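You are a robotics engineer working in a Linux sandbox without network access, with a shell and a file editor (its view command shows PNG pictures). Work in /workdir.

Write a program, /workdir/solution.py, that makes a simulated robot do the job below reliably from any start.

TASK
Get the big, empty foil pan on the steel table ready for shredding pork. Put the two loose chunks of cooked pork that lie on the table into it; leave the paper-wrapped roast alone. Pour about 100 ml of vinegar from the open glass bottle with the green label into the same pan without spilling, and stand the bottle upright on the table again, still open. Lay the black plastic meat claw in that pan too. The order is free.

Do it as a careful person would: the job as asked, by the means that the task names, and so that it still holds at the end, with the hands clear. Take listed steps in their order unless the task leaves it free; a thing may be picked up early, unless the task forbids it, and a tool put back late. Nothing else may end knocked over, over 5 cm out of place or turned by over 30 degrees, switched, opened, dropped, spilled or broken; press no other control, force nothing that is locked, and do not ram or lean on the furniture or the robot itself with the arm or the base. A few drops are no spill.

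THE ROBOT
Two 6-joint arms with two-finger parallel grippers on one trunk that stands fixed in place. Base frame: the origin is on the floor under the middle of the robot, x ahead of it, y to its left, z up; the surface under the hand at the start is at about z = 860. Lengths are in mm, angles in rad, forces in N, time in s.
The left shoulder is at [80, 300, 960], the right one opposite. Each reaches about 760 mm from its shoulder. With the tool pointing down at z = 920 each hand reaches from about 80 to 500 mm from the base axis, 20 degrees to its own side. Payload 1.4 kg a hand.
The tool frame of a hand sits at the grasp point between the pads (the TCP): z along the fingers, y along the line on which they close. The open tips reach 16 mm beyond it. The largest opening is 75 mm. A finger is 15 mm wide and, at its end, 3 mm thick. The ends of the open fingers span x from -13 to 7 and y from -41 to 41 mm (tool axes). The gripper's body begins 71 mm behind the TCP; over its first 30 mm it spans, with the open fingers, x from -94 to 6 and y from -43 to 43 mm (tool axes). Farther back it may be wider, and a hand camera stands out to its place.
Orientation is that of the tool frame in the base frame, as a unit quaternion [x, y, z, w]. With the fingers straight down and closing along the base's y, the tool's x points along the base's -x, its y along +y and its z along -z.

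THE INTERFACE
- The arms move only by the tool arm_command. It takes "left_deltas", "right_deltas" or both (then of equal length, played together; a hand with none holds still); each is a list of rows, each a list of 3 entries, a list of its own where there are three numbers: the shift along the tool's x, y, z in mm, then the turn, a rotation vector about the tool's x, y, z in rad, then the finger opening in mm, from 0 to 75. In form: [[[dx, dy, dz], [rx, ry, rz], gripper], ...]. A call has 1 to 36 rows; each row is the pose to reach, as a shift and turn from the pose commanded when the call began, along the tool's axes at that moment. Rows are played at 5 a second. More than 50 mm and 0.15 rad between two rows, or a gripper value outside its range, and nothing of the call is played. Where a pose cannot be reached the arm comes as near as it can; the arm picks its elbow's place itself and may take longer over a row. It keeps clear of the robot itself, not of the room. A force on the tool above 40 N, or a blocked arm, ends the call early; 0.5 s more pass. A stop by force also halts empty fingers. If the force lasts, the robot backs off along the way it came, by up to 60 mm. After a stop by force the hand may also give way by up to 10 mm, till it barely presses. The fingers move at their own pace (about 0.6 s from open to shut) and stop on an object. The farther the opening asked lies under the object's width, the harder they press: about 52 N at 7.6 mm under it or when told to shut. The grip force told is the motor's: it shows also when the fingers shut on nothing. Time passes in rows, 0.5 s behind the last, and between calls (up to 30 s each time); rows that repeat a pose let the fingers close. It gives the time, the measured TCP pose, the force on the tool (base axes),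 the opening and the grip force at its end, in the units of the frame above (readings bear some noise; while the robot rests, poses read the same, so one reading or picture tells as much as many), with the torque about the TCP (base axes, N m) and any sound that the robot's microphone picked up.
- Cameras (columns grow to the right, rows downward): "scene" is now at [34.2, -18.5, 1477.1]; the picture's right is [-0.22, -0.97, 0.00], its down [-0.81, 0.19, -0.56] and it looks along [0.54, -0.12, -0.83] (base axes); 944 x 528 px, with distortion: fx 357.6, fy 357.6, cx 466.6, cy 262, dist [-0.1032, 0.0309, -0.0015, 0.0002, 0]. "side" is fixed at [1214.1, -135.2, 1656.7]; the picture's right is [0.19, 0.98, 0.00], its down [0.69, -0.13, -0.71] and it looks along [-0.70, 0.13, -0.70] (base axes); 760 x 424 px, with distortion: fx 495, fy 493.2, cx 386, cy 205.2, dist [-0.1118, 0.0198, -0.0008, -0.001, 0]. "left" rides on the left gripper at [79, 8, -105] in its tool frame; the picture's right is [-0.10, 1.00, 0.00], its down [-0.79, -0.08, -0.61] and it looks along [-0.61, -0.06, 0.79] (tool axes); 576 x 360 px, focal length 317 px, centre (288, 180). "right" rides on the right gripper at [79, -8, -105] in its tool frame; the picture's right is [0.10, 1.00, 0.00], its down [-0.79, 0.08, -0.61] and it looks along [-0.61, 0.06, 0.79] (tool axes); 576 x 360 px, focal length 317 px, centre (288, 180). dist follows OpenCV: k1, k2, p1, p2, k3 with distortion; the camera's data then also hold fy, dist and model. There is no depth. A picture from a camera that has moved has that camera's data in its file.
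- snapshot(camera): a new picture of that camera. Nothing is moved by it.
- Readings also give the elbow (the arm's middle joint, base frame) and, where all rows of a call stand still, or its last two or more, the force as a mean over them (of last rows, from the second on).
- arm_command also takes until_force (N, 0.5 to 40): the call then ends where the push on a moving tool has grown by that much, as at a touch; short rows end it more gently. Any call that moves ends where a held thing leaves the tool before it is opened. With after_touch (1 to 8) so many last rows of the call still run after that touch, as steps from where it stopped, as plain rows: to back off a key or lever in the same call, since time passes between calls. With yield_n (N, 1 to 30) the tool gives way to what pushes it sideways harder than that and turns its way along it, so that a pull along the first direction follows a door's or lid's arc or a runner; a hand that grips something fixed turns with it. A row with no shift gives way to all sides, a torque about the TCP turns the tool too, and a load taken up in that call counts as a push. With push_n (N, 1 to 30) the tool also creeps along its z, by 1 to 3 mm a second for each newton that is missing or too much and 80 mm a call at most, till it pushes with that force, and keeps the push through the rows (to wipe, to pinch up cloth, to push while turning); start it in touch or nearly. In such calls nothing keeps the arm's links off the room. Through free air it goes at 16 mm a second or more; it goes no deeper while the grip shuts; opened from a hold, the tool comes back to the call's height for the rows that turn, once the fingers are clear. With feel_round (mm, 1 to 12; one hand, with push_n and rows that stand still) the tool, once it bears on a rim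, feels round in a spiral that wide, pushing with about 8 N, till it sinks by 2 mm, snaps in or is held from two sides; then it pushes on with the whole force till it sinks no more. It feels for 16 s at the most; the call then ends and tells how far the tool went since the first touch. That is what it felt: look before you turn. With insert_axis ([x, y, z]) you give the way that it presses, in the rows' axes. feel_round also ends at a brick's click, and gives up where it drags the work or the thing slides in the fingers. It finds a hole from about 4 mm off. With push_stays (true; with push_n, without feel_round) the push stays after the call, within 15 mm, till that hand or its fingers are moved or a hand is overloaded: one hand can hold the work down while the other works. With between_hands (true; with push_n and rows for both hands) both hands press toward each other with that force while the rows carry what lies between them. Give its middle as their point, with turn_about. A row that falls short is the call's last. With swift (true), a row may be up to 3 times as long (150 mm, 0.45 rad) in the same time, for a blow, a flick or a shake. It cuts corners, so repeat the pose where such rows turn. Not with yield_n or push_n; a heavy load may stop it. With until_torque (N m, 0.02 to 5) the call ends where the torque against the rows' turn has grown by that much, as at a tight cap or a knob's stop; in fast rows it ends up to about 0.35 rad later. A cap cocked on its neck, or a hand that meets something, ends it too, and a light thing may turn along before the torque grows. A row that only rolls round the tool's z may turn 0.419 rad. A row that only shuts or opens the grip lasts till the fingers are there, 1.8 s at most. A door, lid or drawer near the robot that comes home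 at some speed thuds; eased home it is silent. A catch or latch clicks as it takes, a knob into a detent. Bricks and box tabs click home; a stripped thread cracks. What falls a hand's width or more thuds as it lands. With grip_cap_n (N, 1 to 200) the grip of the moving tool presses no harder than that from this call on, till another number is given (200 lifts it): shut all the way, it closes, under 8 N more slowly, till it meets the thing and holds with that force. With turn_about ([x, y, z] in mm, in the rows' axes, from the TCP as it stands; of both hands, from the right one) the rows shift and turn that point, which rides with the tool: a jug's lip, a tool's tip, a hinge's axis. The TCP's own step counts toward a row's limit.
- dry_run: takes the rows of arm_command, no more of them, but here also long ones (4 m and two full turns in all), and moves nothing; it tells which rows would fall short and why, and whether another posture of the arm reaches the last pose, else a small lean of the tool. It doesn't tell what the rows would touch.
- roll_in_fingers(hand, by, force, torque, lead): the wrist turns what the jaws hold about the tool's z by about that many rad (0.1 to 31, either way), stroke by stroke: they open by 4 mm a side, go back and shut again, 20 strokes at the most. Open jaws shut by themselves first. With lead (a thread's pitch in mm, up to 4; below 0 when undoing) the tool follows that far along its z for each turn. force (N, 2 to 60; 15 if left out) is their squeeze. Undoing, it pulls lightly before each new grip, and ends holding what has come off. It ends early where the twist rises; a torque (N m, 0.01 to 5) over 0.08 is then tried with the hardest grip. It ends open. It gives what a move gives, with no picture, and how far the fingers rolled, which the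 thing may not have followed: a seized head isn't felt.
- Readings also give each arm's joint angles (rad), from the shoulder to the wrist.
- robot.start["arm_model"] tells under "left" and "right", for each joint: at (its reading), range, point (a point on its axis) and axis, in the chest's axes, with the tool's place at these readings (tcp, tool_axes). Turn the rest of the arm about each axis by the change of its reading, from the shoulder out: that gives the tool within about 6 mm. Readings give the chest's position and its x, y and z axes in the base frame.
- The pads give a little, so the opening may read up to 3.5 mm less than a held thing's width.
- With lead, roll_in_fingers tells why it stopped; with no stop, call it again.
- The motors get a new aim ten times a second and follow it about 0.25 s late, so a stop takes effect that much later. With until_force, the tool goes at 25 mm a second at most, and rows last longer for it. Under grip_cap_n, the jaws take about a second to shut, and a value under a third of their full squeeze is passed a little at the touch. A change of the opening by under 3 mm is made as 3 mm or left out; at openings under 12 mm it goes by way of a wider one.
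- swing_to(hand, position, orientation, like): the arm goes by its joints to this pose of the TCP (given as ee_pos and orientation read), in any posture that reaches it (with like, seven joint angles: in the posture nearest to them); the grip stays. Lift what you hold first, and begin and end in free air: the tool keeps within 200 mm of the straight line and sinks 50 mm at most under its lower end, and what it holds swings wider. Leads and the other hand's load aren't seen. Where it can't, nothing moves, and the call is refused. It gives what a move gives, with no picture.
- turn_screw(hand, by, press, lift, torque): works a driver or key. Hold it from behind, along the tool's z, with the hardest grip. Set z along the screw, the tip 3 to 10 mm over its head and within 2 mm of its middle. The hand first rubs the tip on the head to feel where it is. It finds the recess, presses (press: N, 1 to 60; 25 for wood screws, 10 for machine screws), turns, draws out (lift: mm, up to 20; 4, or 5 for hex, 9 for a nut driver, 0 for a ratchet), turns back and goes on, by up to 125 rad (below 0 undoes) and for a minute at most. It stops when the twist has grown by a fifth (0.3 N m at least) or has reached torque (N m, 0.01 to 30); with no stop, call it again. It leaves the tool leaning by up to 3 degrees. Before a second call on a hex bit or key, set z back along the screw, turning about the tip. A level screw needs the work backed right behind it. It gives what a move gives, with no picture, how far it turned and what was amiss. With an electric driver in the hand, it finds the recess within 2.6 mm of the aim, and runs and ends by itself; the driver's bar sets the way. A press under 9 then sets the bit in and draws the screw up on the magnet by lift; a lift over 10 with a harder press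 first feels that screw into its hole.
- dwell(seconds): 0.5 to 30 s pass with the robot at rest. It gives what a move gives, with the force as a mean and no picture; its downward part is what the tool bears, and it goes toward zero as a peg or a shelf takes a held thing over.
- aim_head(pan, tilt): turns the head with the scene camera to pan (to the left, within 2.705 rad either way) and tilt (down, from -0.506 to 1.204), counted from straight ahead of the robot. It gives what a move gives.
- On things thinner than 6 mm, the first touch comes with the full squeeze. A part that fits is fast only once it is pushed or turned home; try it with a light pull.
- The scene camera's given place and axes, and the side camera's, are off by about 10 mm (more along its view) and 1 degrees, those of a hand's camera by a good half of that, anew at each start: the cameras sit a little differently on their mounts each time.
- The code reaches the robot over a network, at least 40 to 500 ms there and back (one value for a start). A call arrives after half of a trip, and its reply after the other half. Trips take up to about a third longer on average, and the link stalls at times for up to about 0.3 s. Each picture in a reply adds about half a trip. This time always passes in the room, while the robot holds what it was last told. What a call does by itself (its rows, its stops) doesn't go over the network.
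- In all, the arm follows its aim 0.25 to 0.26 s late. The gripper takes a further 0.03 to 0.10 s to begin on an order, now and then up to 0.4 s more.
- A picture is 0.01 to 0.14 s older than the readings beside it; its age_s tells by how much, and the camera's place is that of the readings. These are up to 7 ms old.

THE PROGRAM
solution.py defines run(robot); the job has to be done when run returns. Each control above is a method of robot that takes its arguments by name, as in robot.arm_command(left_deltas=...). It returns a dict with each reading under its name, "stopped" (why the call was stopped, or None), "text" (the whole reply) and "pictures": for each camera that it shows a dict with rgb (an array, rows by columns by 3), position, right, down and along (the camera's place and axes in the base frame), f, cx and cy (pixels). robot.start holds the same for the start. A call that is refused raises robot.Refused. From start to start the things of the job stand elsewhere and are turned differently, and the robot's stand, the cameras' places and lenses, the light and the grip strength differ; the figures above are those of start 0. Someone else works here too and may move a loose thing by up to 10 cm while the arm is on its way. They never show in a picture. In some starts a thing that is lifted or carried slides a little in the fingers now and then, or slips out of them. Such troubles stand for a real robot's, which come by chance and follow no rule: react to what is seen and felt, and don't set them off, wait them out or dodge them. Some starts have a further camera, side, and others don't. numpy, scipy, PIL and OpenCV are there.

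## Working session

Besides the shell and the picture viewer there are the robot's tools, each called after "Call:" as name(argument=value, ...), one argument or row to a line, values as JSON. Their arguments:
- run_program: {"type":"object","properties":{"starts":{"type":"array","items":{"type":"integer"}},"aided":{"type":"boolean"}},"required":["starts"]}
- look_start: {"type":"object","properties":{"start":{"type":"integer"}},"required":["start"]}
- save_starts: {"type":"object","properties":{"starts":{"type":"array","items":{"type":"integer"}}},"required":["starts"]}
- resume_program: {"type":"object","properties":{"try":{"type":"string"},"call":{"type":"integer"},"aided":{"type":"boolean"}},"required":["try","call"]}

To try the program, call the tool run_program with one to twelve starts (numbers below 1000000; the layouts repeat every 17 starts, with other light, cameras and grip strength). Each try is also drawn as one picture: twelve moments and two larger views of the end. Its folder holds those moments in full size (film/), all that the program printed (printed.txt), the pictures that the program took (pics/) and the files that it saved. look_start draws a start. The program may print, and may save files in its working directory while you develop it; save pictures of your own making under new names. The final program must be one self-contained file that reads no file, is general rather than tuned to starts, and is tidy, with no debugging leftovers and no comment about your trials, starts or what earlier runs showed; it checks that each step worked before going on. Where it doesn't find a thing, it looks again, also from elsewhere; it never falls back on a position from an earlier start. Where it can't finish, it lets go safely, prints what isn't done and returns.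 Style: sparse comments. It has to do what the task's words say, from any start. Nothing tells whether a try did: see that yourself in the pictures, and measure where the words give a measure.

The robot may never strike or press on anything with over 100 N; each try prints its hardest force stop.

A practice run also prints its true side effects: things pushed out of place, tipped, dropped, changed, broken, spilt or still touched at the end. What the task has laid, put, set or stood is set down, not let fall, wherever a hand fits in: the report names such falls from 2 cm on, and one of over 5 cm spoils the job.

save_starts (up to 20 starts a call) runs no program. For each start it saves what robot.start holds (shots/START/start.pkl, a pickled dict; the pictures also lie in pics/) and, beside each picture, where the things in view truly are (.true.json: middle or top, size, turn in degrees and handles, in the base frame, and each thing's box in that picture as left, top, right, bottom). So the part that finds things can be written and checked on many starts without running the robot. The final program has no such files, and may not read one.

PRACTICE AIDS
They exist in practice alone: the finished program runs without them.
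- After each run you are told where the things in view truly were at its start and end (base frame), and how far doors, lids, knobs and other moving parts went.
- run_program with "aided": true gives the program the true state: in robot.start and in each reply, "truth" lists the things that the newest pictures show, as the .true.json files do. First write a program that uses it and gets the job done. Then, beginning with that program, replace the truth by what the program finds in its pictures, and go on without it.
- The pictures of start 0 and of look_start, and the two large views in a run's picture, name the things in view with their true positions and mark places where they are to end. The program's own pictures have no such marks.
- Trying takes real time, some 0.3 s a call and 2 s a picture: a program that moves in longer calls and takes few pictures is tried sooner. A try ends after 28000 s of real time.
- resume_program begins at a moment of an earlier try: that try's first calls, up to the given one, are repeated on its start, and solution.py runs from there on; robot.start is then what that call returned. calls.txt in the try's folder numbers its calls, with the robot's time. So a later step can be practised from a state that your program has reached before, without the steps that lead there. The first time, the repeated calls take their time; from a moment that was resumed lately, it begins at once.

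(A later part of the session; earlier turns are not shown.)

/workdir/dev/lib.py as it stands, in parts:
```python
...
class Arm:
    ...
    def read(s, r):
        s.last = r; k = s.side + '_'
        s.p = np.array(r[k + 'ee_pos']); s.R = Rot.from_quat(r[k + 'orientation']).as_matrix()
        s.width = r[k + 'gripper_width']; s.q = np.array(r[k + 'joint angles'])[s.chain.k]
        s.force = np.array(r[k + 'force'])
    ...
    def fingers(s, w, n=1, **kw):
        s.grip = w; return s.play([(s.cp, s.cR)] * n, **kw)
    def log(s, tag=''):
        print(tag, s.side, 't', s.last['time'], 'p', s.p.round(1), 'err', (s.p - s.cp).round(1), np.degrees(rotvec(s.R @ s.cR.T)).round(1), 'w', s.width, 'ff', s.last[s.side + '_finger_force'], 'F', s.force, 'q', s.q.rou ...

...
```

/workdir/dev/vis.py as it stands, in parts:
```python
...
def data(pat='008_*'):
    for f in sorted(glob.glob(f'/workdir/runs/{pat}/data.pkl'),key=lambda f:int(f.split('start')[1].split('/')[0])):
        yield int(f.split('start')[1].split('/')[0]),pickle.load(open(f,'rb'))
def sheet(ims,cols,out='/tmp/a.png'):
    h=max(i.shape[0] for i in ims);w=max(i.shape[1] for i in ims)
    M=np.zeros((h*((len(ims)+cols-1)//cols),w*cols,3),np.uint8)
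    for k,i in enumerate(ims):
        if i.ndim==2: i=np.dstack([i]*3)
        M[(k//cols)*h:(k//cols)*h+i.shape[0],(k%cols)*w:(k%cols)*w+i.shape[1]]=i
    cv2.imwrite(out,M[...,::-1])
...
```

View /tmp/a.png

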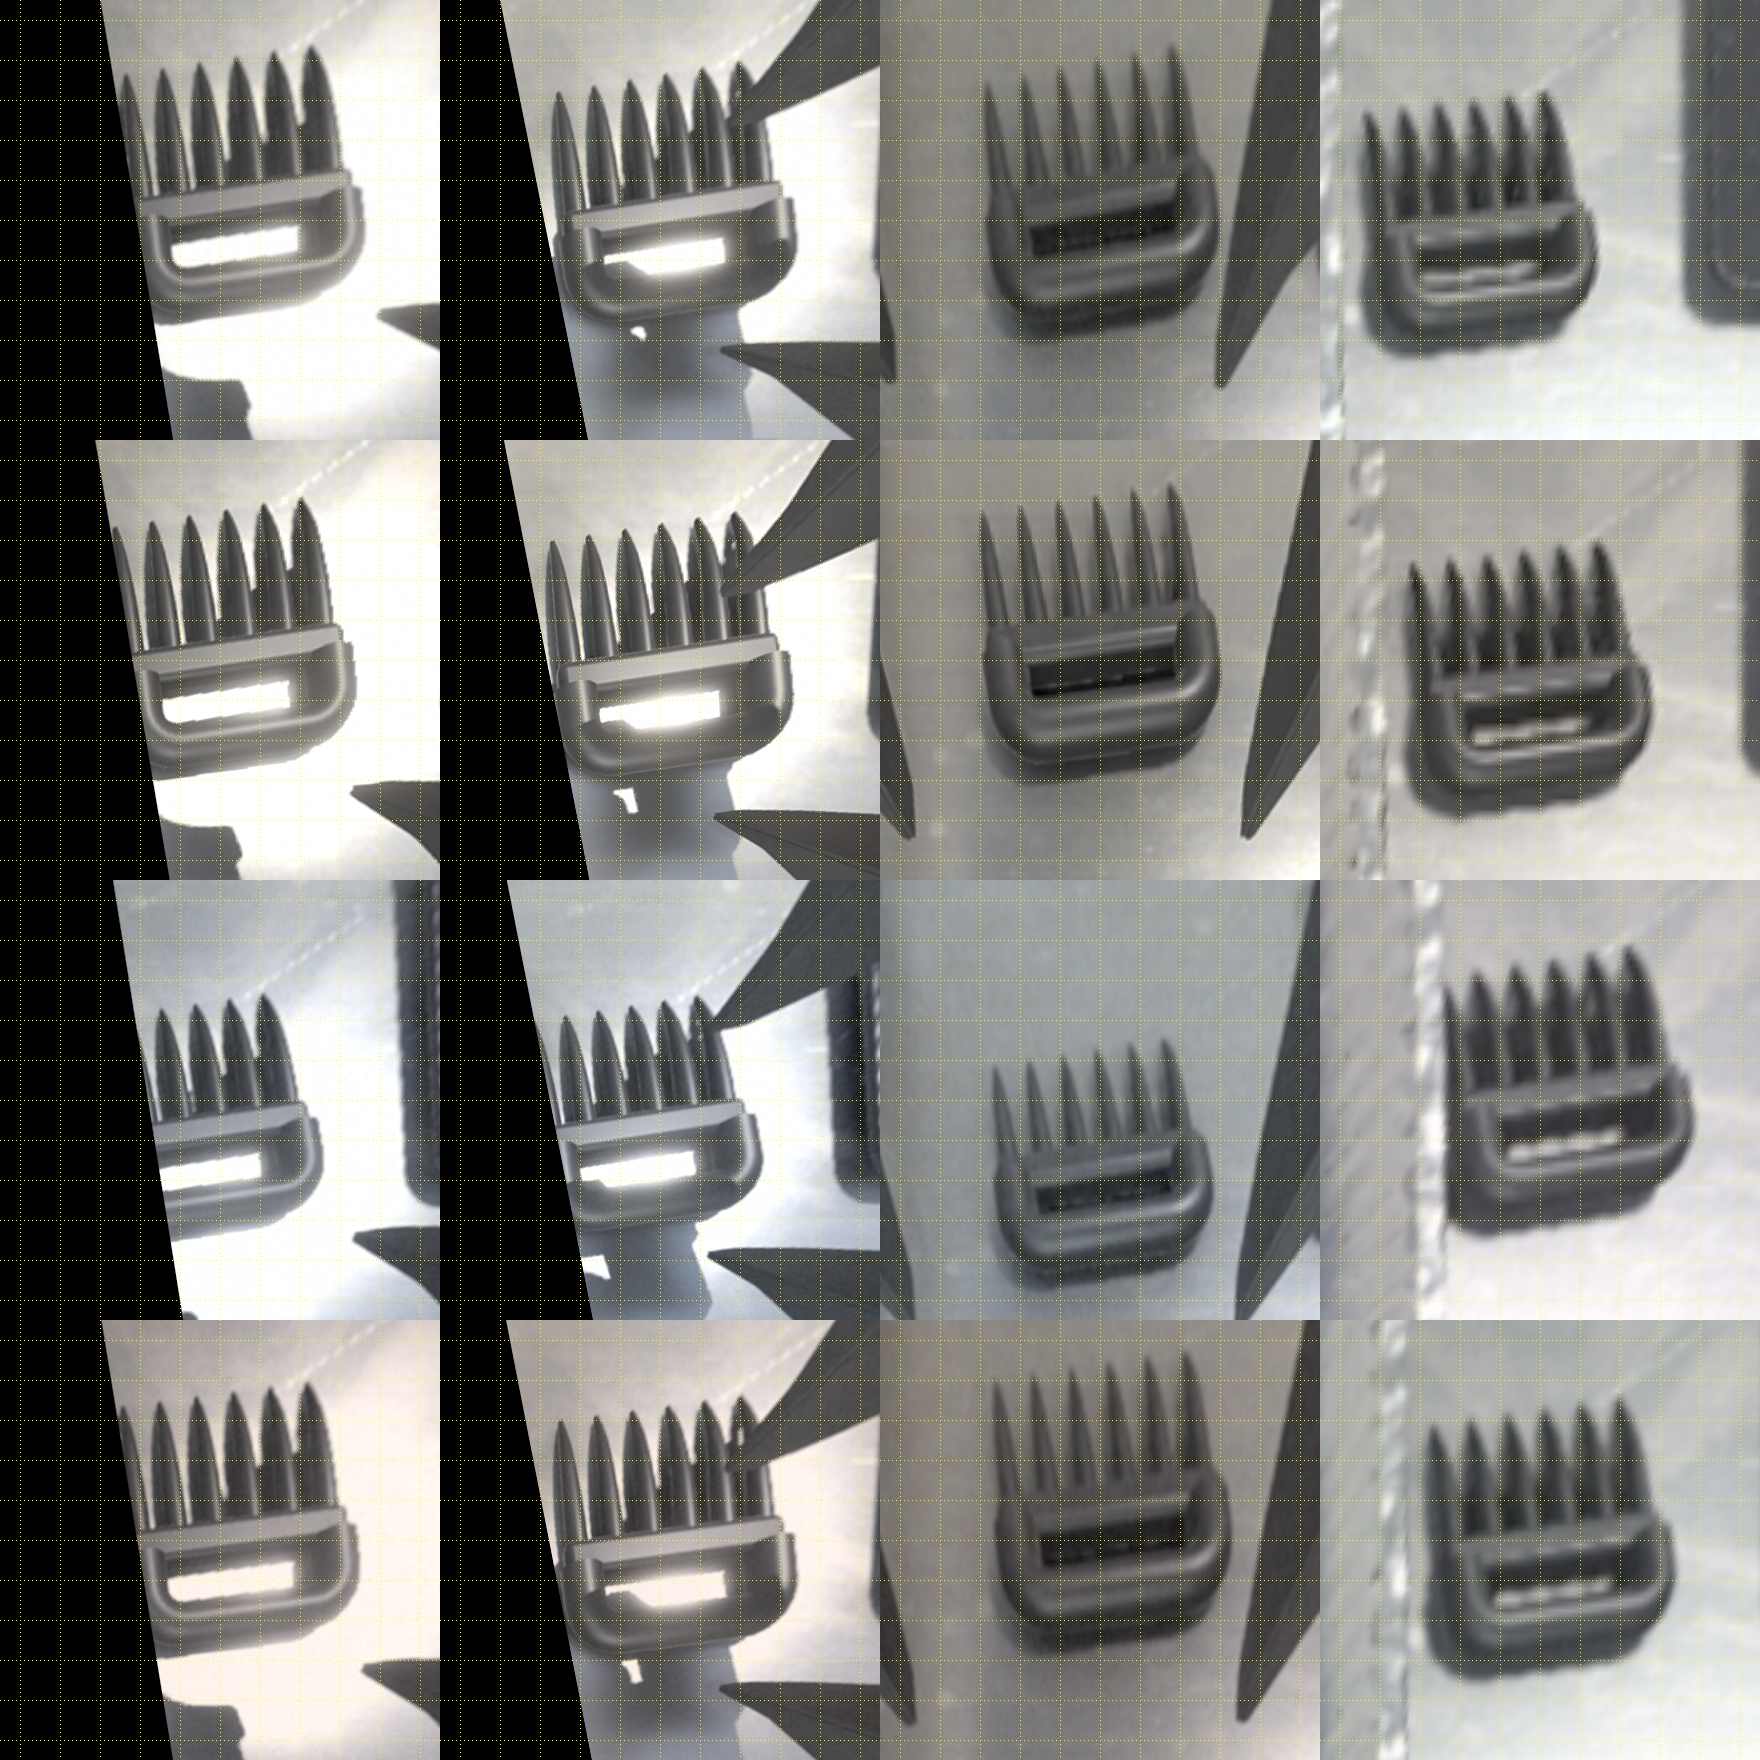

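```bash
mkdir -p /workdir/src; cd /workdir/src
cat > a_base.py <<'E'
"""Put the pork chunks and the meat claw into the foil pan, and pour 100 ml of vinegar into it."""
from collections import namedtuple

import cv2
import numpy as np
from scipy.spatial.transform import Rotation

TABLE = 860.
PAN_HALF, PAN_HEIGHT, PAN_SLOPE = np.array([265., 165.]), 80., 45.
PORK_HALF, PORK_HEIGHT = 28., 52.
CLAW_BAR = 12.
BOTTLE_RADIUS, BOTTLE_HEIGHT, BOTTLE_RING = 33., 233., 208.
UP = np.array([0., 0., 1.])

Thing = namedtuple('Thing', 'kind at yaw score')


def unit(v):
    return np.asarray(v, float) / np.linalg.norm(v)


def rot(v):
    return Rotation.from_rotvec(np.asarray(v, float)).as_matrix()


def rotvec(R):
    return Rotation.from_matrix(R).as_rotvec()


def spin(degrees):
    return rot(UP * np.radians(degrees))


def bearing(v):
    return np.degrees(np.arctan2(v[1], v[0]))


def wrap(angle, period=360.):
    return (angle + period / 2) % period - period / 2


def tool(heading, lean, roll=0.):
    """Fingers leaning from straight down toward a heading, then rolled about themselves (degrees)."""
    return spin(heading) @ rot([0, -np.radians(lean), 0]) @ np.diag([-1., 1, -1]) @ spin(roll)


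def path(corners, n):
    c = np.array(corners, float)
    d = np.r_[0, np.cumsum(np.linalg.norm(np.diff(c, axis=0), axis=1))]
    return np.stack([np.interp(np.linspace(0, d[-1], n), d, k) for k in c.T], -1)


def box(x, y, half_x, half_y, corner=0.):
    """Signed distance from a rounded rectangle."""
    dx, dy = np.abs(x) - half_x + corner, np.abs(y) - half_y + corner
    return np.hypot(np.maximum(dx, 0), np.maximum(dy, 0)) + np.minimum(np.maximum(dx, dy), 0) - corner


def climb(score, x, spread, rounds=10, n=300):
    """Maximise a vectorised score by the cross-entropy method."""
    rng = np.random.default_rng(0)
    best = x = np.array(x, float)
    spread = np.array(spread, float)
    for _ in range(rounds):
        X = x + spread * rng.standard_normal((n, len(x)))
        X[0] = best
        s = score(X)
        elite = X[np.argsort(-s)[:n // 10]]
        best, x, spread = elite[0], elite.mean(0), .3 * spread + .7 * elite.std(0)
    return best, s.max()

E
cat > b_see.py <<'E'

# ---------------------------------------------------------------- seeing

# Outline of an open finger as the hand camera sees it (tool frame).
FINGER = np.array([[-60, 37.5, -58], [-38, 37.5, -25], [-10.7, 37.5, 16], [3.5, 37.5, 16], [3.5, 40, 16],
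                   [2, 44, -2], [4, 50, -25], [8, 59, -48], [8, 70, -66]])


def blur(img, sigma):
    return cv2.GaussianBlur(img, (0, 0), sigma)


def ramp(x, low, high):
    return np.clip((x - low) / (high - low), 0, 1)


def sample(img, uv):
    grid = np.ascontiguousarray(uv.reshape(-1, uv.shape[-2], 2), np.float32)
    out = cv2.remap(img, grid, None, cv2.INTER_LINEAR, borderMode=cv2.BORDER_REPLICATE)
    return out.reshape(uv.shape[:-1] + img.shape[2:])


class View:
    """A picture with its camera and its colour cues."""

    def __init__(self, picture):
        self.pos = np.array(picture['position'], float)
        self.axes = np.array([picture['right'], picture['down'], picture['along']], float)
        self.focal = np.array([picture['f'], picture.get('fy', picture['f'])])
        self.centre = np.array([picture['cx'], picture['cy']])
        self.dist = np.array(picture.get('dist', np.zeros(5)), float)
        rgb = blur(np.asarray(picture['rgb'], np.float32), .6) + 8
        plain = rgb[(rgb.min(2) > 60) & (rgb.max(2) < 245)]
        if len(plain):
            rgb /= np.median(plain / plain.mean(1, keepdims=True), 0)
            rgb *= 140 / np.median(plain)
        self.log = np.log(rgb)
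        r, g, b = np.moveaxis(self.log, 2, 0)
        self.grey = (r + g + b) / 3
        self.green = ramp(np.minimum(g - r, 2 * (g - b)), .08, .3)
        self.brown = ramp(r - b, .25, .5) * ramp(g - b, .03, .12) * ramp(r - g, .05, .15)
        self.free = np.ones(r.shape, np.float32)
        self.free[[0, -1]] = self.free[:, [0, -1]] = 0

    def pixels(self, points):
        c = (np.asarray(points, float) - self.pos) @ self.axes.T
        x, y = np.moveaxis(c[..., :2] / np.maximum(c[..., 2:], 1), -1, 0)
        r = np.minimum(x * x + y * y, 4)
        k1, k2, p1, p2, k3 = self.dist
        k = 1 + r * (k1 + r * (k2 + r * k3))
        return np.stack([x * k + 2 * p1 * x * y + p2 * (r + 2 * x * x),
                         y * k + 2 * p2 * x * y + p1 * (r + 2 * y * y)], -1) * self.focal + self.centre

    def hide_fingers(self, p, R, opening):
        hidden = np.zeros(self.free.shape, np.uint8)
        bases = []
        for sign in (1, -1):
            uv = self.pixels(p + (FINGER + [0, opening / 2 - 37.5, 0]) * [1, sign, 1] @ R.T)
            cv2.fillPoly(hidden, [np.r_[uv, [uv[-1] + [0, 300], uv[0] + [0, 300]]].astype(np.int32)], 1)
            bases.append(uv[-2, 1])
        hidden[int(max(bases)):] = 1
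        self.free[cv2.dilate(hidden, np.ones((7, 7), np.uint8)) > 0] = 0


def camera_shift(view, grey, p, R):
    """Where a hand camera sits on its mount (tool frame), from the outline of the open fingers."""
    outline = path(FINGER[1:7], 50)

    def score(shift):
        total = 0
        for sign in (1, -1):
            uv = view.pixels(p + (outline * [1, sign, 1] - shift[:, None]) @ R.T)
            step = np.gradient(uv, axis=1)
            normal = sign * step[..., ::-1] * [1, -1] / np.linalg.norm(step, axis=-1, keepdims=True)
            for k in (1.5, 5):
                total += np.clip(sample(grey, uv + k * normal) - sample(grey, uv - k * normal), -.5, .5).mean(1)
        return total / 2

    shift, fit = climb(score, [0, 0, 0], [6, 6, 6], 12)
    return shift if fit > .6 else np.zeros(3)


def pan_shape(x, y):
    return box(x, y, *PAN_HALF, 35) < 0


def pork_shape(x, y):
    return box(x, y, 24, 24, 6) < 0


def claw_shape(x, y):
    """The origin is in the middle of the handle bar, and the tines point along x."""
    loop = (np.abs(box(x - 50, y, 50, 49, 17)) < 11) & (x < 48)
    tines = (x > 50) & (np.abs(y) < 55) & (np.abs(y % 18.4 - 9.2) < np.minimum(6, (115 - x) / 5))
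    return loop | tines | (box(x - 47, y, 7, 53) < 0)


class Chart:
    """A picture laid out on level planes over a patch of the table."""

    def __init__(self, view, centre, reach, margin, res):
        self.view, self.res, self.pad = view, res, int(margin / res)
        self.grid = np.stack(np.meshgrid(*[c + res * np.arange(-n, n + 1) for c, n in zip(
            centre, (np.ones(2) * reach / res).astype(int) + self.pad)], indexing='ij'), -1)
        self.spots = self.grid[self.pad:-self.pad, self.pad:-self.pad]
        self.local = np.stack(np.meshgrid(*[res * np.arange(-self.pad, self.pad + 1)] * 2, indexing='ij'), -1)

    def layer(self, img, height):
        uv = self.view.pixels(np.dstack([self.grid, np.full(self.grid.shape[:2], TABLE + height)]))
        return sample(img, uv), sample(self.view.free, uv)

    def share(self, img, height, radius):
        """The mean of a cue over a disc round each spot."""
        values, free = self.layer(img, height)
        disc = (np.linalg.norm(self.local, axis=2) < radius).astype(np.float32)
        return cv2.matchTemplate(values * free, disc / disc.sum(), cv2.TM_CCORR)

    def match(self, img, height, shape, yaws, width, contrast):
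        """How well a shape that is lower in img than its surroundings fits at each spot, and at which yaw."""
        values, free = self.layer(img, height)
        sigma = width / self.res
        around = blur(values * free, sigma) / (blur(free, sigma) + 1e-4)
        edges = np.tanh((around - values) / contrast) * free
        scores = []
        for yaw in yaws:
            mask = shape(*np.moveaxis(self.local @ spin(yaw)[:2, :2], 2, 0)).astype(np.float32)
            template = mask - blur(mask, sigma)
            scores.append(cv2.matchTemplate(edges, template / np.abs(template).sum(), cv2.TM_CCORR))
        return np.max(scores, 0), np.asarray(yaws, float)[np.argmax(scores, 0)]

    def peaks(self, kind, score, yaw, least, apart):
        found, score = [], score.copy()
        while score.max() > least and len(found) < 4:
            i = np.unravel_index(score.argmax(), score.shape)
            found.append(Thing(kind, np.r_[self.spots[i], TABLE], yaw[i], float(score[i])))
            score[np.linalg.norm(self.spots - self.spots[i], axis=2) < apart] = -1
        return found


def find_pan(view, centre, reach, yaws=range(-90, 90, 3)):
    smooth = -np.log(blur(np.abs(view.grey - blur(view.grey, 1.5)), 2) + .004)
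    chart = Chart(view, centre, reach, 360, 5)
    return chart.peaks('pan', *chart.match(smooth, PAN_HEIGHT, pan_shape, yaws, 25, .4), 0.2, 300)


def find_pork(view, centre, reach, res):
    chart = Chart(view, centre, reach, 56, res)
    crust, yaw = chart.match(view.log[..., 0], PORK_HEIGHT - 2, pork_shape, range(-45, 45, 5), 10, .2)
    meat = chart.share(view.brown, 15, 30)
    return chart.peaks('pork', crust * ramp(meat, .05, .25), yaw, .2, 45)


def find_claw(view, centre, reach, res, yaws=range(-180, 180, 6)):
    chart = Chart(view, centre, reach, 140, res)
    return chart.peaks('claw', *chart.match(view.grey, CLAW_BAR + 2, claw_shape, yaws, 10, .2), .2, 100)


def find_bottle(view, centre, reach):
    chart = Chart(view, centre, reach, 40, 3)
    label = np.minimum(chart.share(view.green, 45, 36), chart.share(view.green, 100, 36))
    ring = chart.share(view.green, BOTTLE_RING, 18)
    return chart.peaks('bottle', np.sqrt(np.abs(label)) * (1 + ramp(ring, 0, .25)), 0 * label, .1, 100)

E
cat > test_head.py <<'E'
import sys,time; sys.path.insert(0,'../dev')
from vis import data,sheet
exec(open('a_base.py').read()+open('b_see.py').read())
for s,T in data():
    v=View(T['scene']['pic']); tr=T['scene']['truth']
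    def show(fs,name,key='centre'):
        P=np.array([t[key][0] if key=='handles' else t[key] for t in tr if name in t['name']])
        o=[]
        for f in fs[:3]:
            e=f.at[:2]-P[:,:2]; e=e[np.linalg.norm(e,axis=1).argmin()]
            o.append(('%+.0f,%+.0f'%tuple(e) if np.linalg.norm(e)<50 else '[%.0f,%.0f]'%tuple(f.at[:2]))+' y%.0f s%.2f'%(f.yaw,f.score))
        return name+': '+' | '.join(o)
    t=time.time()
    print(s,show(find_pan(v,(600,0),(250,500)),'pan'),'  ',show(find_bottle(v,(570,0),(270,650)),'bottle'))
    print('    ',show(find_pork(v,(570,0),(270,650),2.5),'pork'),'  ',show(find_claw(v,(570,0),(270,650),3),'claw','handles'),'%.1f'%(time.time()-t))
E
python test_head.py
```

```text
0 pan: +5,+25 y0 s0.36 | [770,-295] y3 s0.27    bottle: +5,+8 y0 s0.87 | [411,216] y0 s0.67 | [678,333] y0 s0.21
     pork:     claw: -9,+39 y6 s0.40 | [729,-219] y-174 s0.24 | [630,-348] y-90 s0.22 0.4
2 pan: [670,-460] y-90 s0.30 | -10,+15 y0 s0.28    bottle: -7,+2 y0 s0.83 | [396,207] y0 s0.69 | [657,339] y0 s0.25
     pork:     claw: -18,+21 y6 s0.48 | [723,-243] y-180 s0.26 | [621,-369] y-90 s0.24 0.3
3 pan: [675,-500] y-87 s0.26 | [510,-95] y87 s0.26    bottle: +11,+5 y0 s0.84 | [399,204] y0 s0.72 | [666,336] y0 s0.17
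     pork:     claw: -12,+0 y6 s0.41 | [738,-258] y-174 s0.25 | [630,-396] y-90 s0.24 0.3
5 pan: [675,-375] y-87 s0.29 | [510,20] y-90 s0.25 | [795,115] y-3 s0.20    bottle: -7,+16 y0 s0.83 | [432,330] y0 s0.46 | [657,477] y0 s0.22
     pork:     claw: -15,+23 y6 s0.43 | [738,-132] y-174 s0.26 | [633,-267] y-90 s0.25 0.3
7 pan: [670,-480] y-87 s0.28 | [510,-90] y-90 s0.28    bottle: -13,-1 y0 s0.84 | [393,204] y0 s0.70 | [669,318] y0 s0.19
     pork:     claw: -18,+12 y6 s0.44 | [738,-243] y-174 s0.26 | [624,-378] y-90 s0.24 0.4
8 pan: [525,-90] y-90 s0.25 | [695,-420] y-87 s0.23    bottle: +2,+8 y0 s0.82 | [399,210] y0 s0.74 | [726,384] y0 s0.15
     pork:     claw: +6,+9 y6 s0.44 | [654,-387] y-90 s0.27 | [762,-255] y-180 s0.27 0.4
9 pan: [680,-375] y-90 s0.30 | +10,+20 y3 s0.23    bottle: +29,+22 y0 s0.87 | [456,330] y0 s0.49 | [693,474] y0 s0.24
     pork: -8,+18 y0 s0.25    claw: -3,+23 y6 s0.45 | [744,-141] y-180 s0.26 | [639,-267] y-90 s0.25 0.3
10 pan: [670,-490] y-87 s0.29 | [505,-95] y-90 s0.28 | [745,235] y27 s0.21    bottle: -16,-7 y0 s0.87 | [384,201] y0 s0.75 | [645,336] y0 s0.23
     pork:     claw: -21,+6 y6 s0.45 | [723,-252] y-174 s0.26 | [624,-387] y-90 s0.25 0.3
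12 pan: [515,-200] y-90 s0.25    bottle: [378,123] y0 s0.93 | -10,+0 y0 s0.82 | [660,213] y0 s0.27
     pork: +8,-25 y0 s0.21    claw: -6,-2 y6 s0.39 | [642,-498] y-90 s0.24 | [741,-366] y-180 s0.21 0.4
14 pan: -35,+20 y0 s0.34 | [650,-455] y-87 s0.30    bottle: -34,+5 y0 s0.85 | [372,210] y0 s0.68 | [627,333] y0 s0.20
     pork:     claw: -39,+24 y6 s0.46 | [699,-240] y-180 s0.25 | [603,-366] y-90 s0.23 0.3
16 pan: [680,-495] y-87 s0.27 | [515,-100] y-90 s0.26    bottle: -4,-7 y0 s0.77 | [396,201] y0 s0.73 | [714,369] y0 s0.15
     pork:     claw: -9,+3 y6 s0.46 | [738,-261] y-180 s0.27 | [636,-390] y-90 s0.26 0.4
29 pan: -10,+10 y0 s0.38 | [765,-405] y3 s0.30    bottle: [378,123] y0 s0.90 | -22,-6 y0 s0.80 | [690,234] y0 s0.21
     pork: +0,+10 y0 s0.21    claw: -18,+22 y6 s0.41 | [627,-465] y-90 s0.24 | [735,-333] y-174 s0.22 0.4
```

```bash
cd /workdir/src; cat > t1.py <<'E'
import sys,time; sys.path.insert(0,'../dev')
from vis import data,sheet
exec(open('a_base.py').read()+open('b_see.py').read())
ims=[]
def u8(a,lo,hi): return (255*ramp(a,lo,hi)).astype(np.uint8)
for s,T in data():
    if s not in (3,8,12): continue
    v=View(T['scene']['pic'])
    c=Chart(v,(620,0),(330,620),10,2)
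    tex=np.log(blur(np.abs(v.grey - blur(v.grey, 1.5)), 2) + .004)
    f=lambda a:np.ascontiguousarray(a[::-1,::-1])
    ims+=[f(u8(np.exp(c.layer(v.log,50)[0]),0,255)),f(u8(c.layer(tex,80)[0],-5,-1.5)),f(u8(np.dstack([c.layer(v.brown,50)[0],c.layer(v.green,50)[0],0*c.grid[...,0]]),0,1))]
sheet(ims,3)
E
python t1.py
```

```text
(no output)
```

View /tmp/a.png

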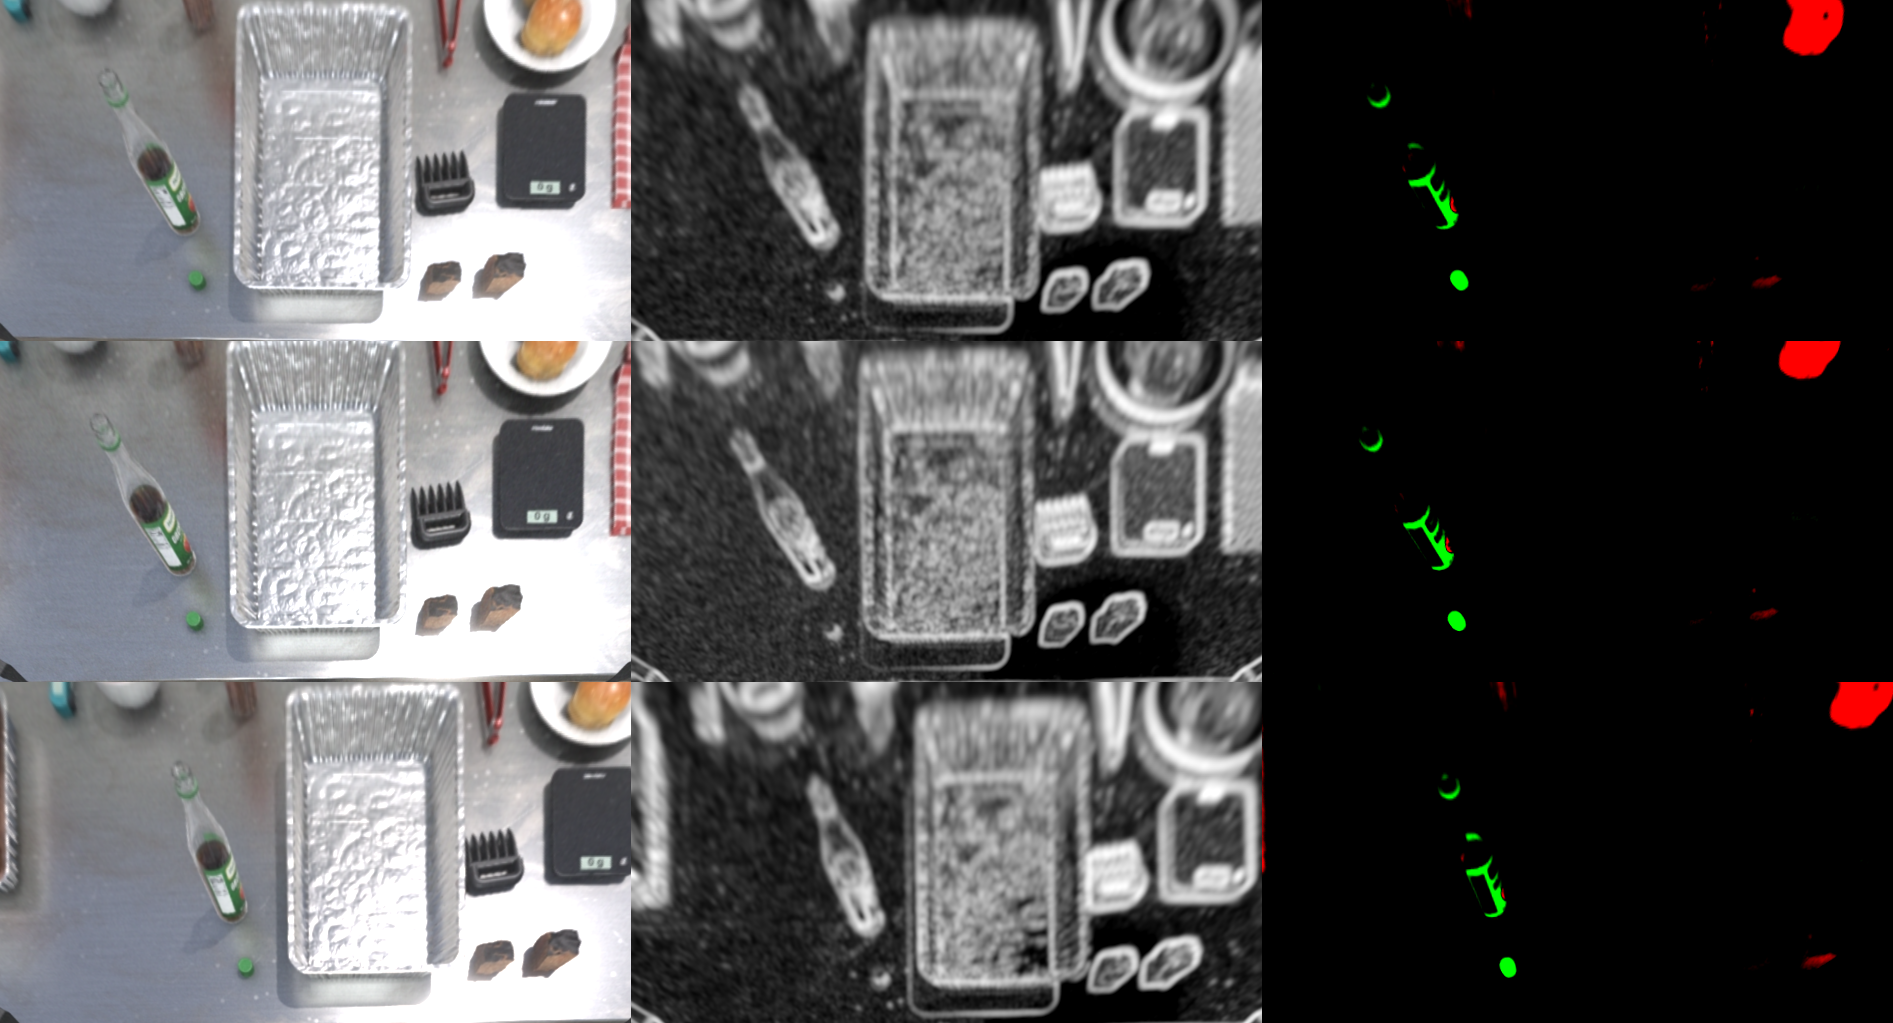

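```bash
cd /workdir/src; cat > t2.py <<'E'
import sys,time; sys.path.insert(0,'../dev')
from vis import data,sheet
exec(open('a_base.py').read()+open('b_see.py').read())
ims=[]
def u8(a,lo,hi): return (255*ramp(a,lo,hi)).astype(np.uint8)
for s,T in data():
    if s not in (2,3,8,12,16): continue
    v=View(T['scene']['pic']); c0=[t for t in T['scene']['truth'] if 'pork' in t['name']][0]['centre']
    for tag in ('scene','p1b'):
        v=View(T[tag]['pic'])
        c=Chart(v,(c0[0],c0[1]-70),(90,110),10,1)
        f=lambda a:np.ascontiguousarray(a[::-1,::-1])
        L=c.layer(v.log,50)[0]; r,g,b=np.moveaxis(L,2,0)
        ims+=[f(u8(np.exp(L),0,255)),f(cv2.applyColorMap(u8(r-b,0,.6),cv2.COLORMAP_JET)[...,::-1]),f(cv2.applyColorMap(u8(g-b,0,.3),cv2.COLORMAP_JET)[...,::-1]),f(cv2.applyColorMap(u8(r,3,6),cv2.COLORMAP_JET)[...,::-1])]
sheet(ims,8)
E
python t2.py
```

```text
(no output)
```

View /tmp/a.png

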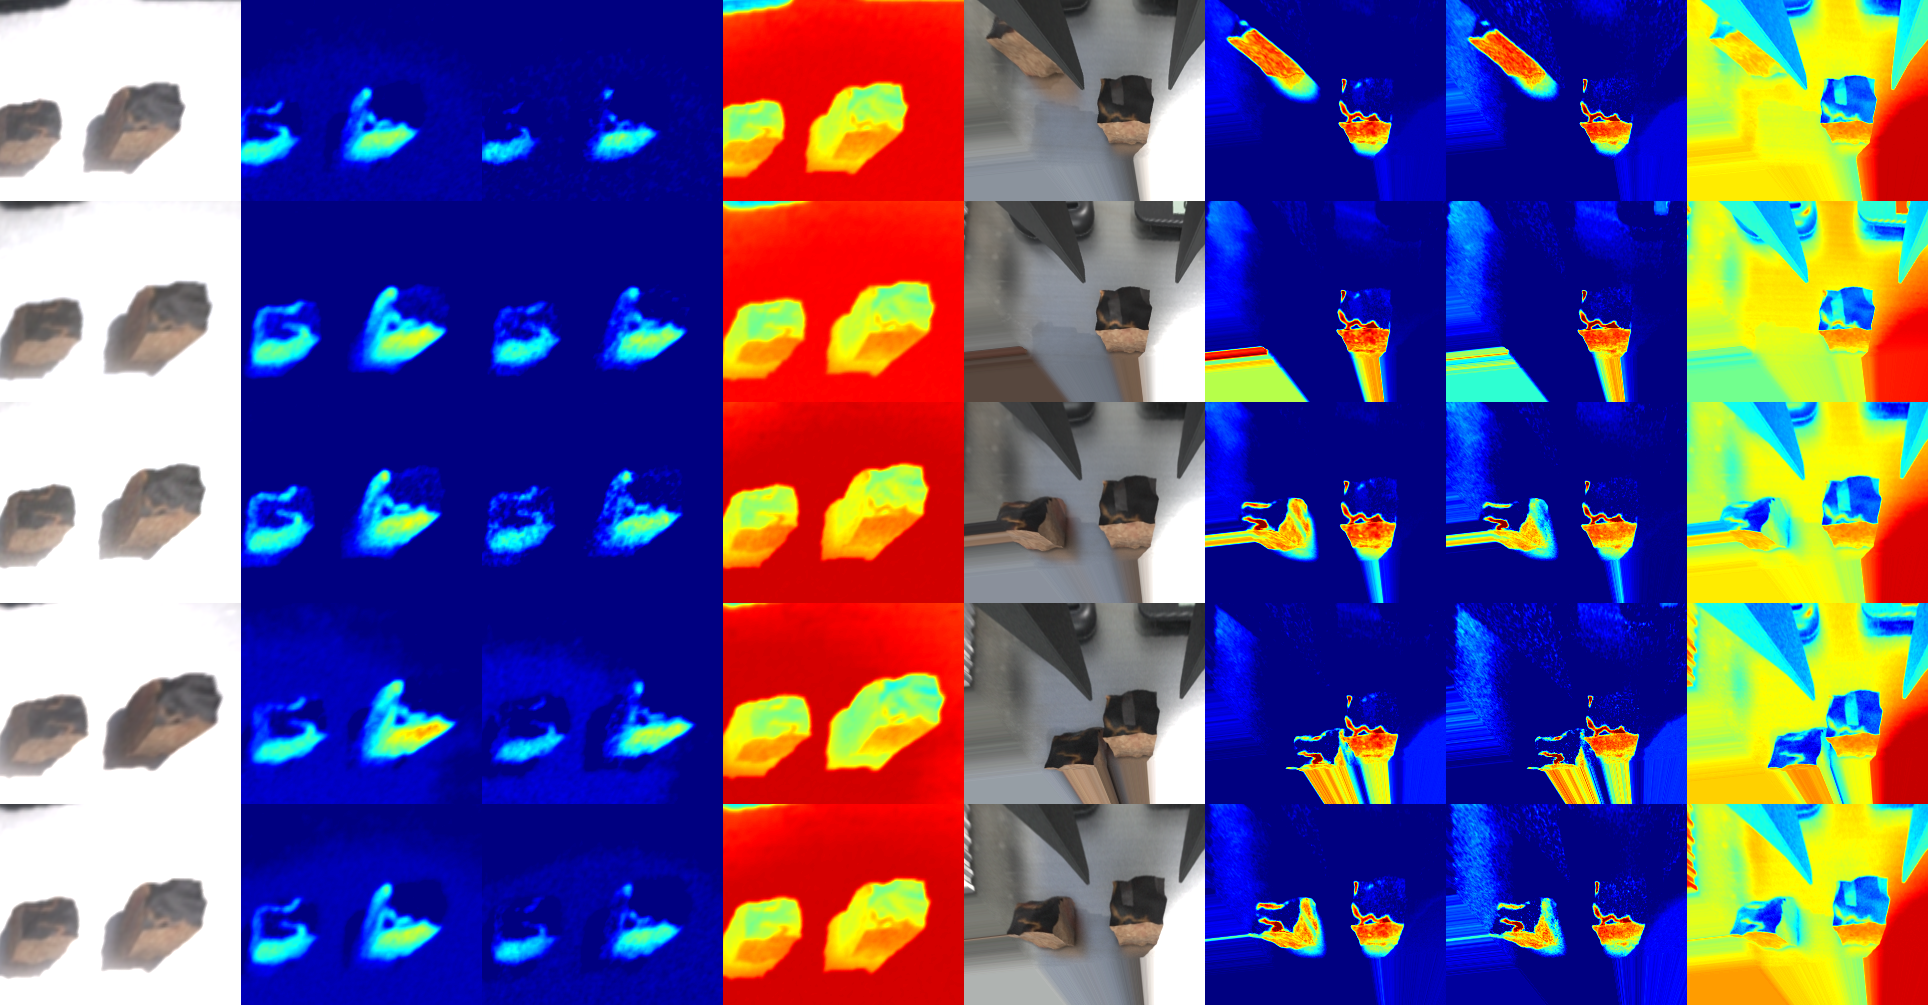

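```bash
cd /workdir/src; python - <<'E'
s=open('b_see.py').read()
s=s.replace("ramp(r - b, .25, .5) * ramp(g - b, .03, .12) * ramp(r - g, .05, .15)","ramp(r - b, .1, .22) * ramp(g - b, .01, .05) * ramp(r - g, .03, .08)")
i=s.index('def find_pan'); j=s.index('def find_pork')
s=s[:i]+'''def find_pan(view, centre, reach, yaws=range(-90, 90, 4)):
    crinkle = np.log(blur(np.abs(view.grey - blur(view.grey, 1.5)), 2) + .004)
    calm = np.percentile(crinkle, 20)
    plain = cv2.dilate(np.maximum(ramp(view.grey, 4.7, 4.3), ramp(np.ptp(view.log, axis=2), .15, .3)),
                       np.ones((7, 7), np.uint8))
    foil = ramp(crinkle - calm, .2, .8) * (1 - plain)
    chart = Chart(view, centre, reach, 380, 5)
    values, free = chart.layer(foil, PAN_HEIGHT)
    scores = []
    for yaw in yaws:
        d = box(*np.moveaxis(chart.local @ spin(yaw)[:2, :2], 2, 0), *PAN_HALF + 5, 40)
        inside, outside = (d < 0) & (d > -70), (d > 0) & (d < 50)
        template = (inside / inside.sum() - outside / outside.sum()).astype(np.float32)
        scores.append(cv2.matchTemplate(values * free, template, cv2.TM_CCORR))
    return chart.peaks('pan', np.max(scores, 0), np.asarray(yaws)[np.argmax(scores, 0)], .2, 300)


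'''+s[j:]
i=s.index('def find_bottle')
s=s[:i]+'''def find_bottle(view, centre, reach):
    chart = Chart(view, centre, reach, 50, 3)
    label = np.min([chart.share(view.green, height, 30) for height in (35, 70, 105)], 0)
    ring = chart.share(view.green, BOTTLE_RING, 20)
    shoulder = chart.share(view.green, 165, 20)
    score = ramp(label, 0, .25) * (.5 + ramp(ring, 0, .4)) * (1 - ramp(shoulder, .05, .3))
    return chart.peaks('bottle', score, 0 * score, .1, 100)

'''
open('b_see.py','w').write(s)
E
python test_head.py
```

```text
0 pan: +15,+25 y-2 s0.71    bottle: +5,+5 y0 s0.89 | [396,240] y0 s0.38
     pork: +8,+32 y0 s0.37 | -14,+30 y10 s0.33 | [302,628] y40 s0.30    claw: -9,+39 y6 s0.40 | [729,-219] y-174 s0.24 | [630,-348] y-90 s0.22 0.5
2 pan: +0,+10 y-2 s0.73    bottle: -4,+2 y0 s0.88 | [384,231] y0 s0.39 | [654,330] y0 s0.12
     pork: -4,+12 y0 s0.37 | -26,+15 y10 s0.33    claw: -18,+21 y6 s0.48 | [723,-243] y-180 s0.26 | [621,-369] y-90 s0.24 0.4
3 pan: +20,-5 y-2 s0.63 | [350,0] y-2 s0.22    bottle: +8,+5 y0 s0.94 | [384,231] y0 s0.41
     pork: -2,-12 y0 s0.40 | -24,-8 y10 s0.31    claw: -12,+0 y6 s0.41 | [738,-258] y-174 s0.25 | [630,-396] y-90 s0.24 0.4
5 pan: +10,+20 y2 s0.69    bottle: -7,+19 y0 s0.93 | [378,330] y0 s0.34
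     pork: +3,+12 y0 s0.39 | -21,+15 y5 s0.35    claw: -15,+23 y6 s0.43 | [738,-132] y-174 s0.26 | [633,-267] y-90 s0.25 0.4
7 pan: +5,+5 y-2 s0.62    bottle: -10,-1 y0 s0.90 | [378,231] y0 s0.40
     pork: -2,+5 y0 s0.38 | -26,+8 y10 s0.33    claw: -18,+12 y6 s0.44 | [738,-243] y-174 s0.26 | [624,-378] y-90 s0.24 0.4
8 pan: +40,+10 y2 s0.58 | [370,0] y-2 s0.21    bottle: +5,+11 y0 s0.90 | [396,219] y0 s0.41
     pork: +16,-8 y10 s0.39 | -8,+0 y10 s0.34    claw: +6,+9 y6 s0.44 | [654,-387] y-90 s0.27 | [762,-255] y-180 s0.27 0.4
9 pan: +20,+20 y2 s0.72 | [350,75] y10 s0.20    bottle: +23,+19 y0 s0.98 | [402,330] y0 s0.32
     pork: +13,+18 y0 s0.38 | -8,+18 y0 s0.33 | [310,645] y-45 s0.28    claw: -3,+23 y6 s0.45 | [744,-141] y-180 s0.26 | [639,-267] y-90 s0.25 0.4
10 pan: +0,+0 y-2 s0.62    bottle: -10,-4 y0 s0.94 | [375,219] y0 s0.43 | [642,324] y0 s0.11
     pork: -7,-8 y0 s0.39 | -28,-2 y10 s0.31    claw: -21,+6 y6 s0.45 | [723,-252] y-174 s0.26 | [624,-387] y-90 s0.25 0.4
12 pan: +25,+0 y2 s0.52 | [370,-205] y46 s0.21    bottle: [381,123] y0 s1.07 | -1,+3 y0 s0.85 | [651,213] y0 s0.16
     pork: +8,-22 y0 s0.39 | -16,-12 y10 s0.36    claw: -6,-2 y6 s0.39 | [642,-498] y-90 s0.24 | [741,-366] y-180 s0.21 0.4
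14 pan: -25,+15 y2 s0.74    bottle: -28,+5 y0 s0.91 | [363,228] y0 s0.43
     pork: -22,+10 y0 s0.38 | -46,+15 y10 s0.32    claw: -39,+24 y6 s0.46 | [699,-240] y-180 s0.25 | [603,-366] y-90 s0.23 0.4
16 pan: +15,+0 y-2 s0.67    bottle: -7,-7 y0 s0.81 | [384,222] y0 s0.40
     pork: +6,-10 y0 s0.38 | -18,-2 y10 s0.33    claw: -9,+3 y6 s0.46 | [738,-261] y-180 s0.27 | [636,-390] y-90 s0.26 0.4
29 pan: -5,+15 y-2 s0.67    bottle: [381,123] y0 s1.08 | -19,-9 y0 s0.86
     pork: +0,+10 y0 s0.39 | -24,+15 y10 s0.34 | [585,650] y0 s0.20    claw: -18,+22 y6 s0.41 | [627,-465] y-90 s0.24 | [735,-333] y-174 s0.22 0.4
```

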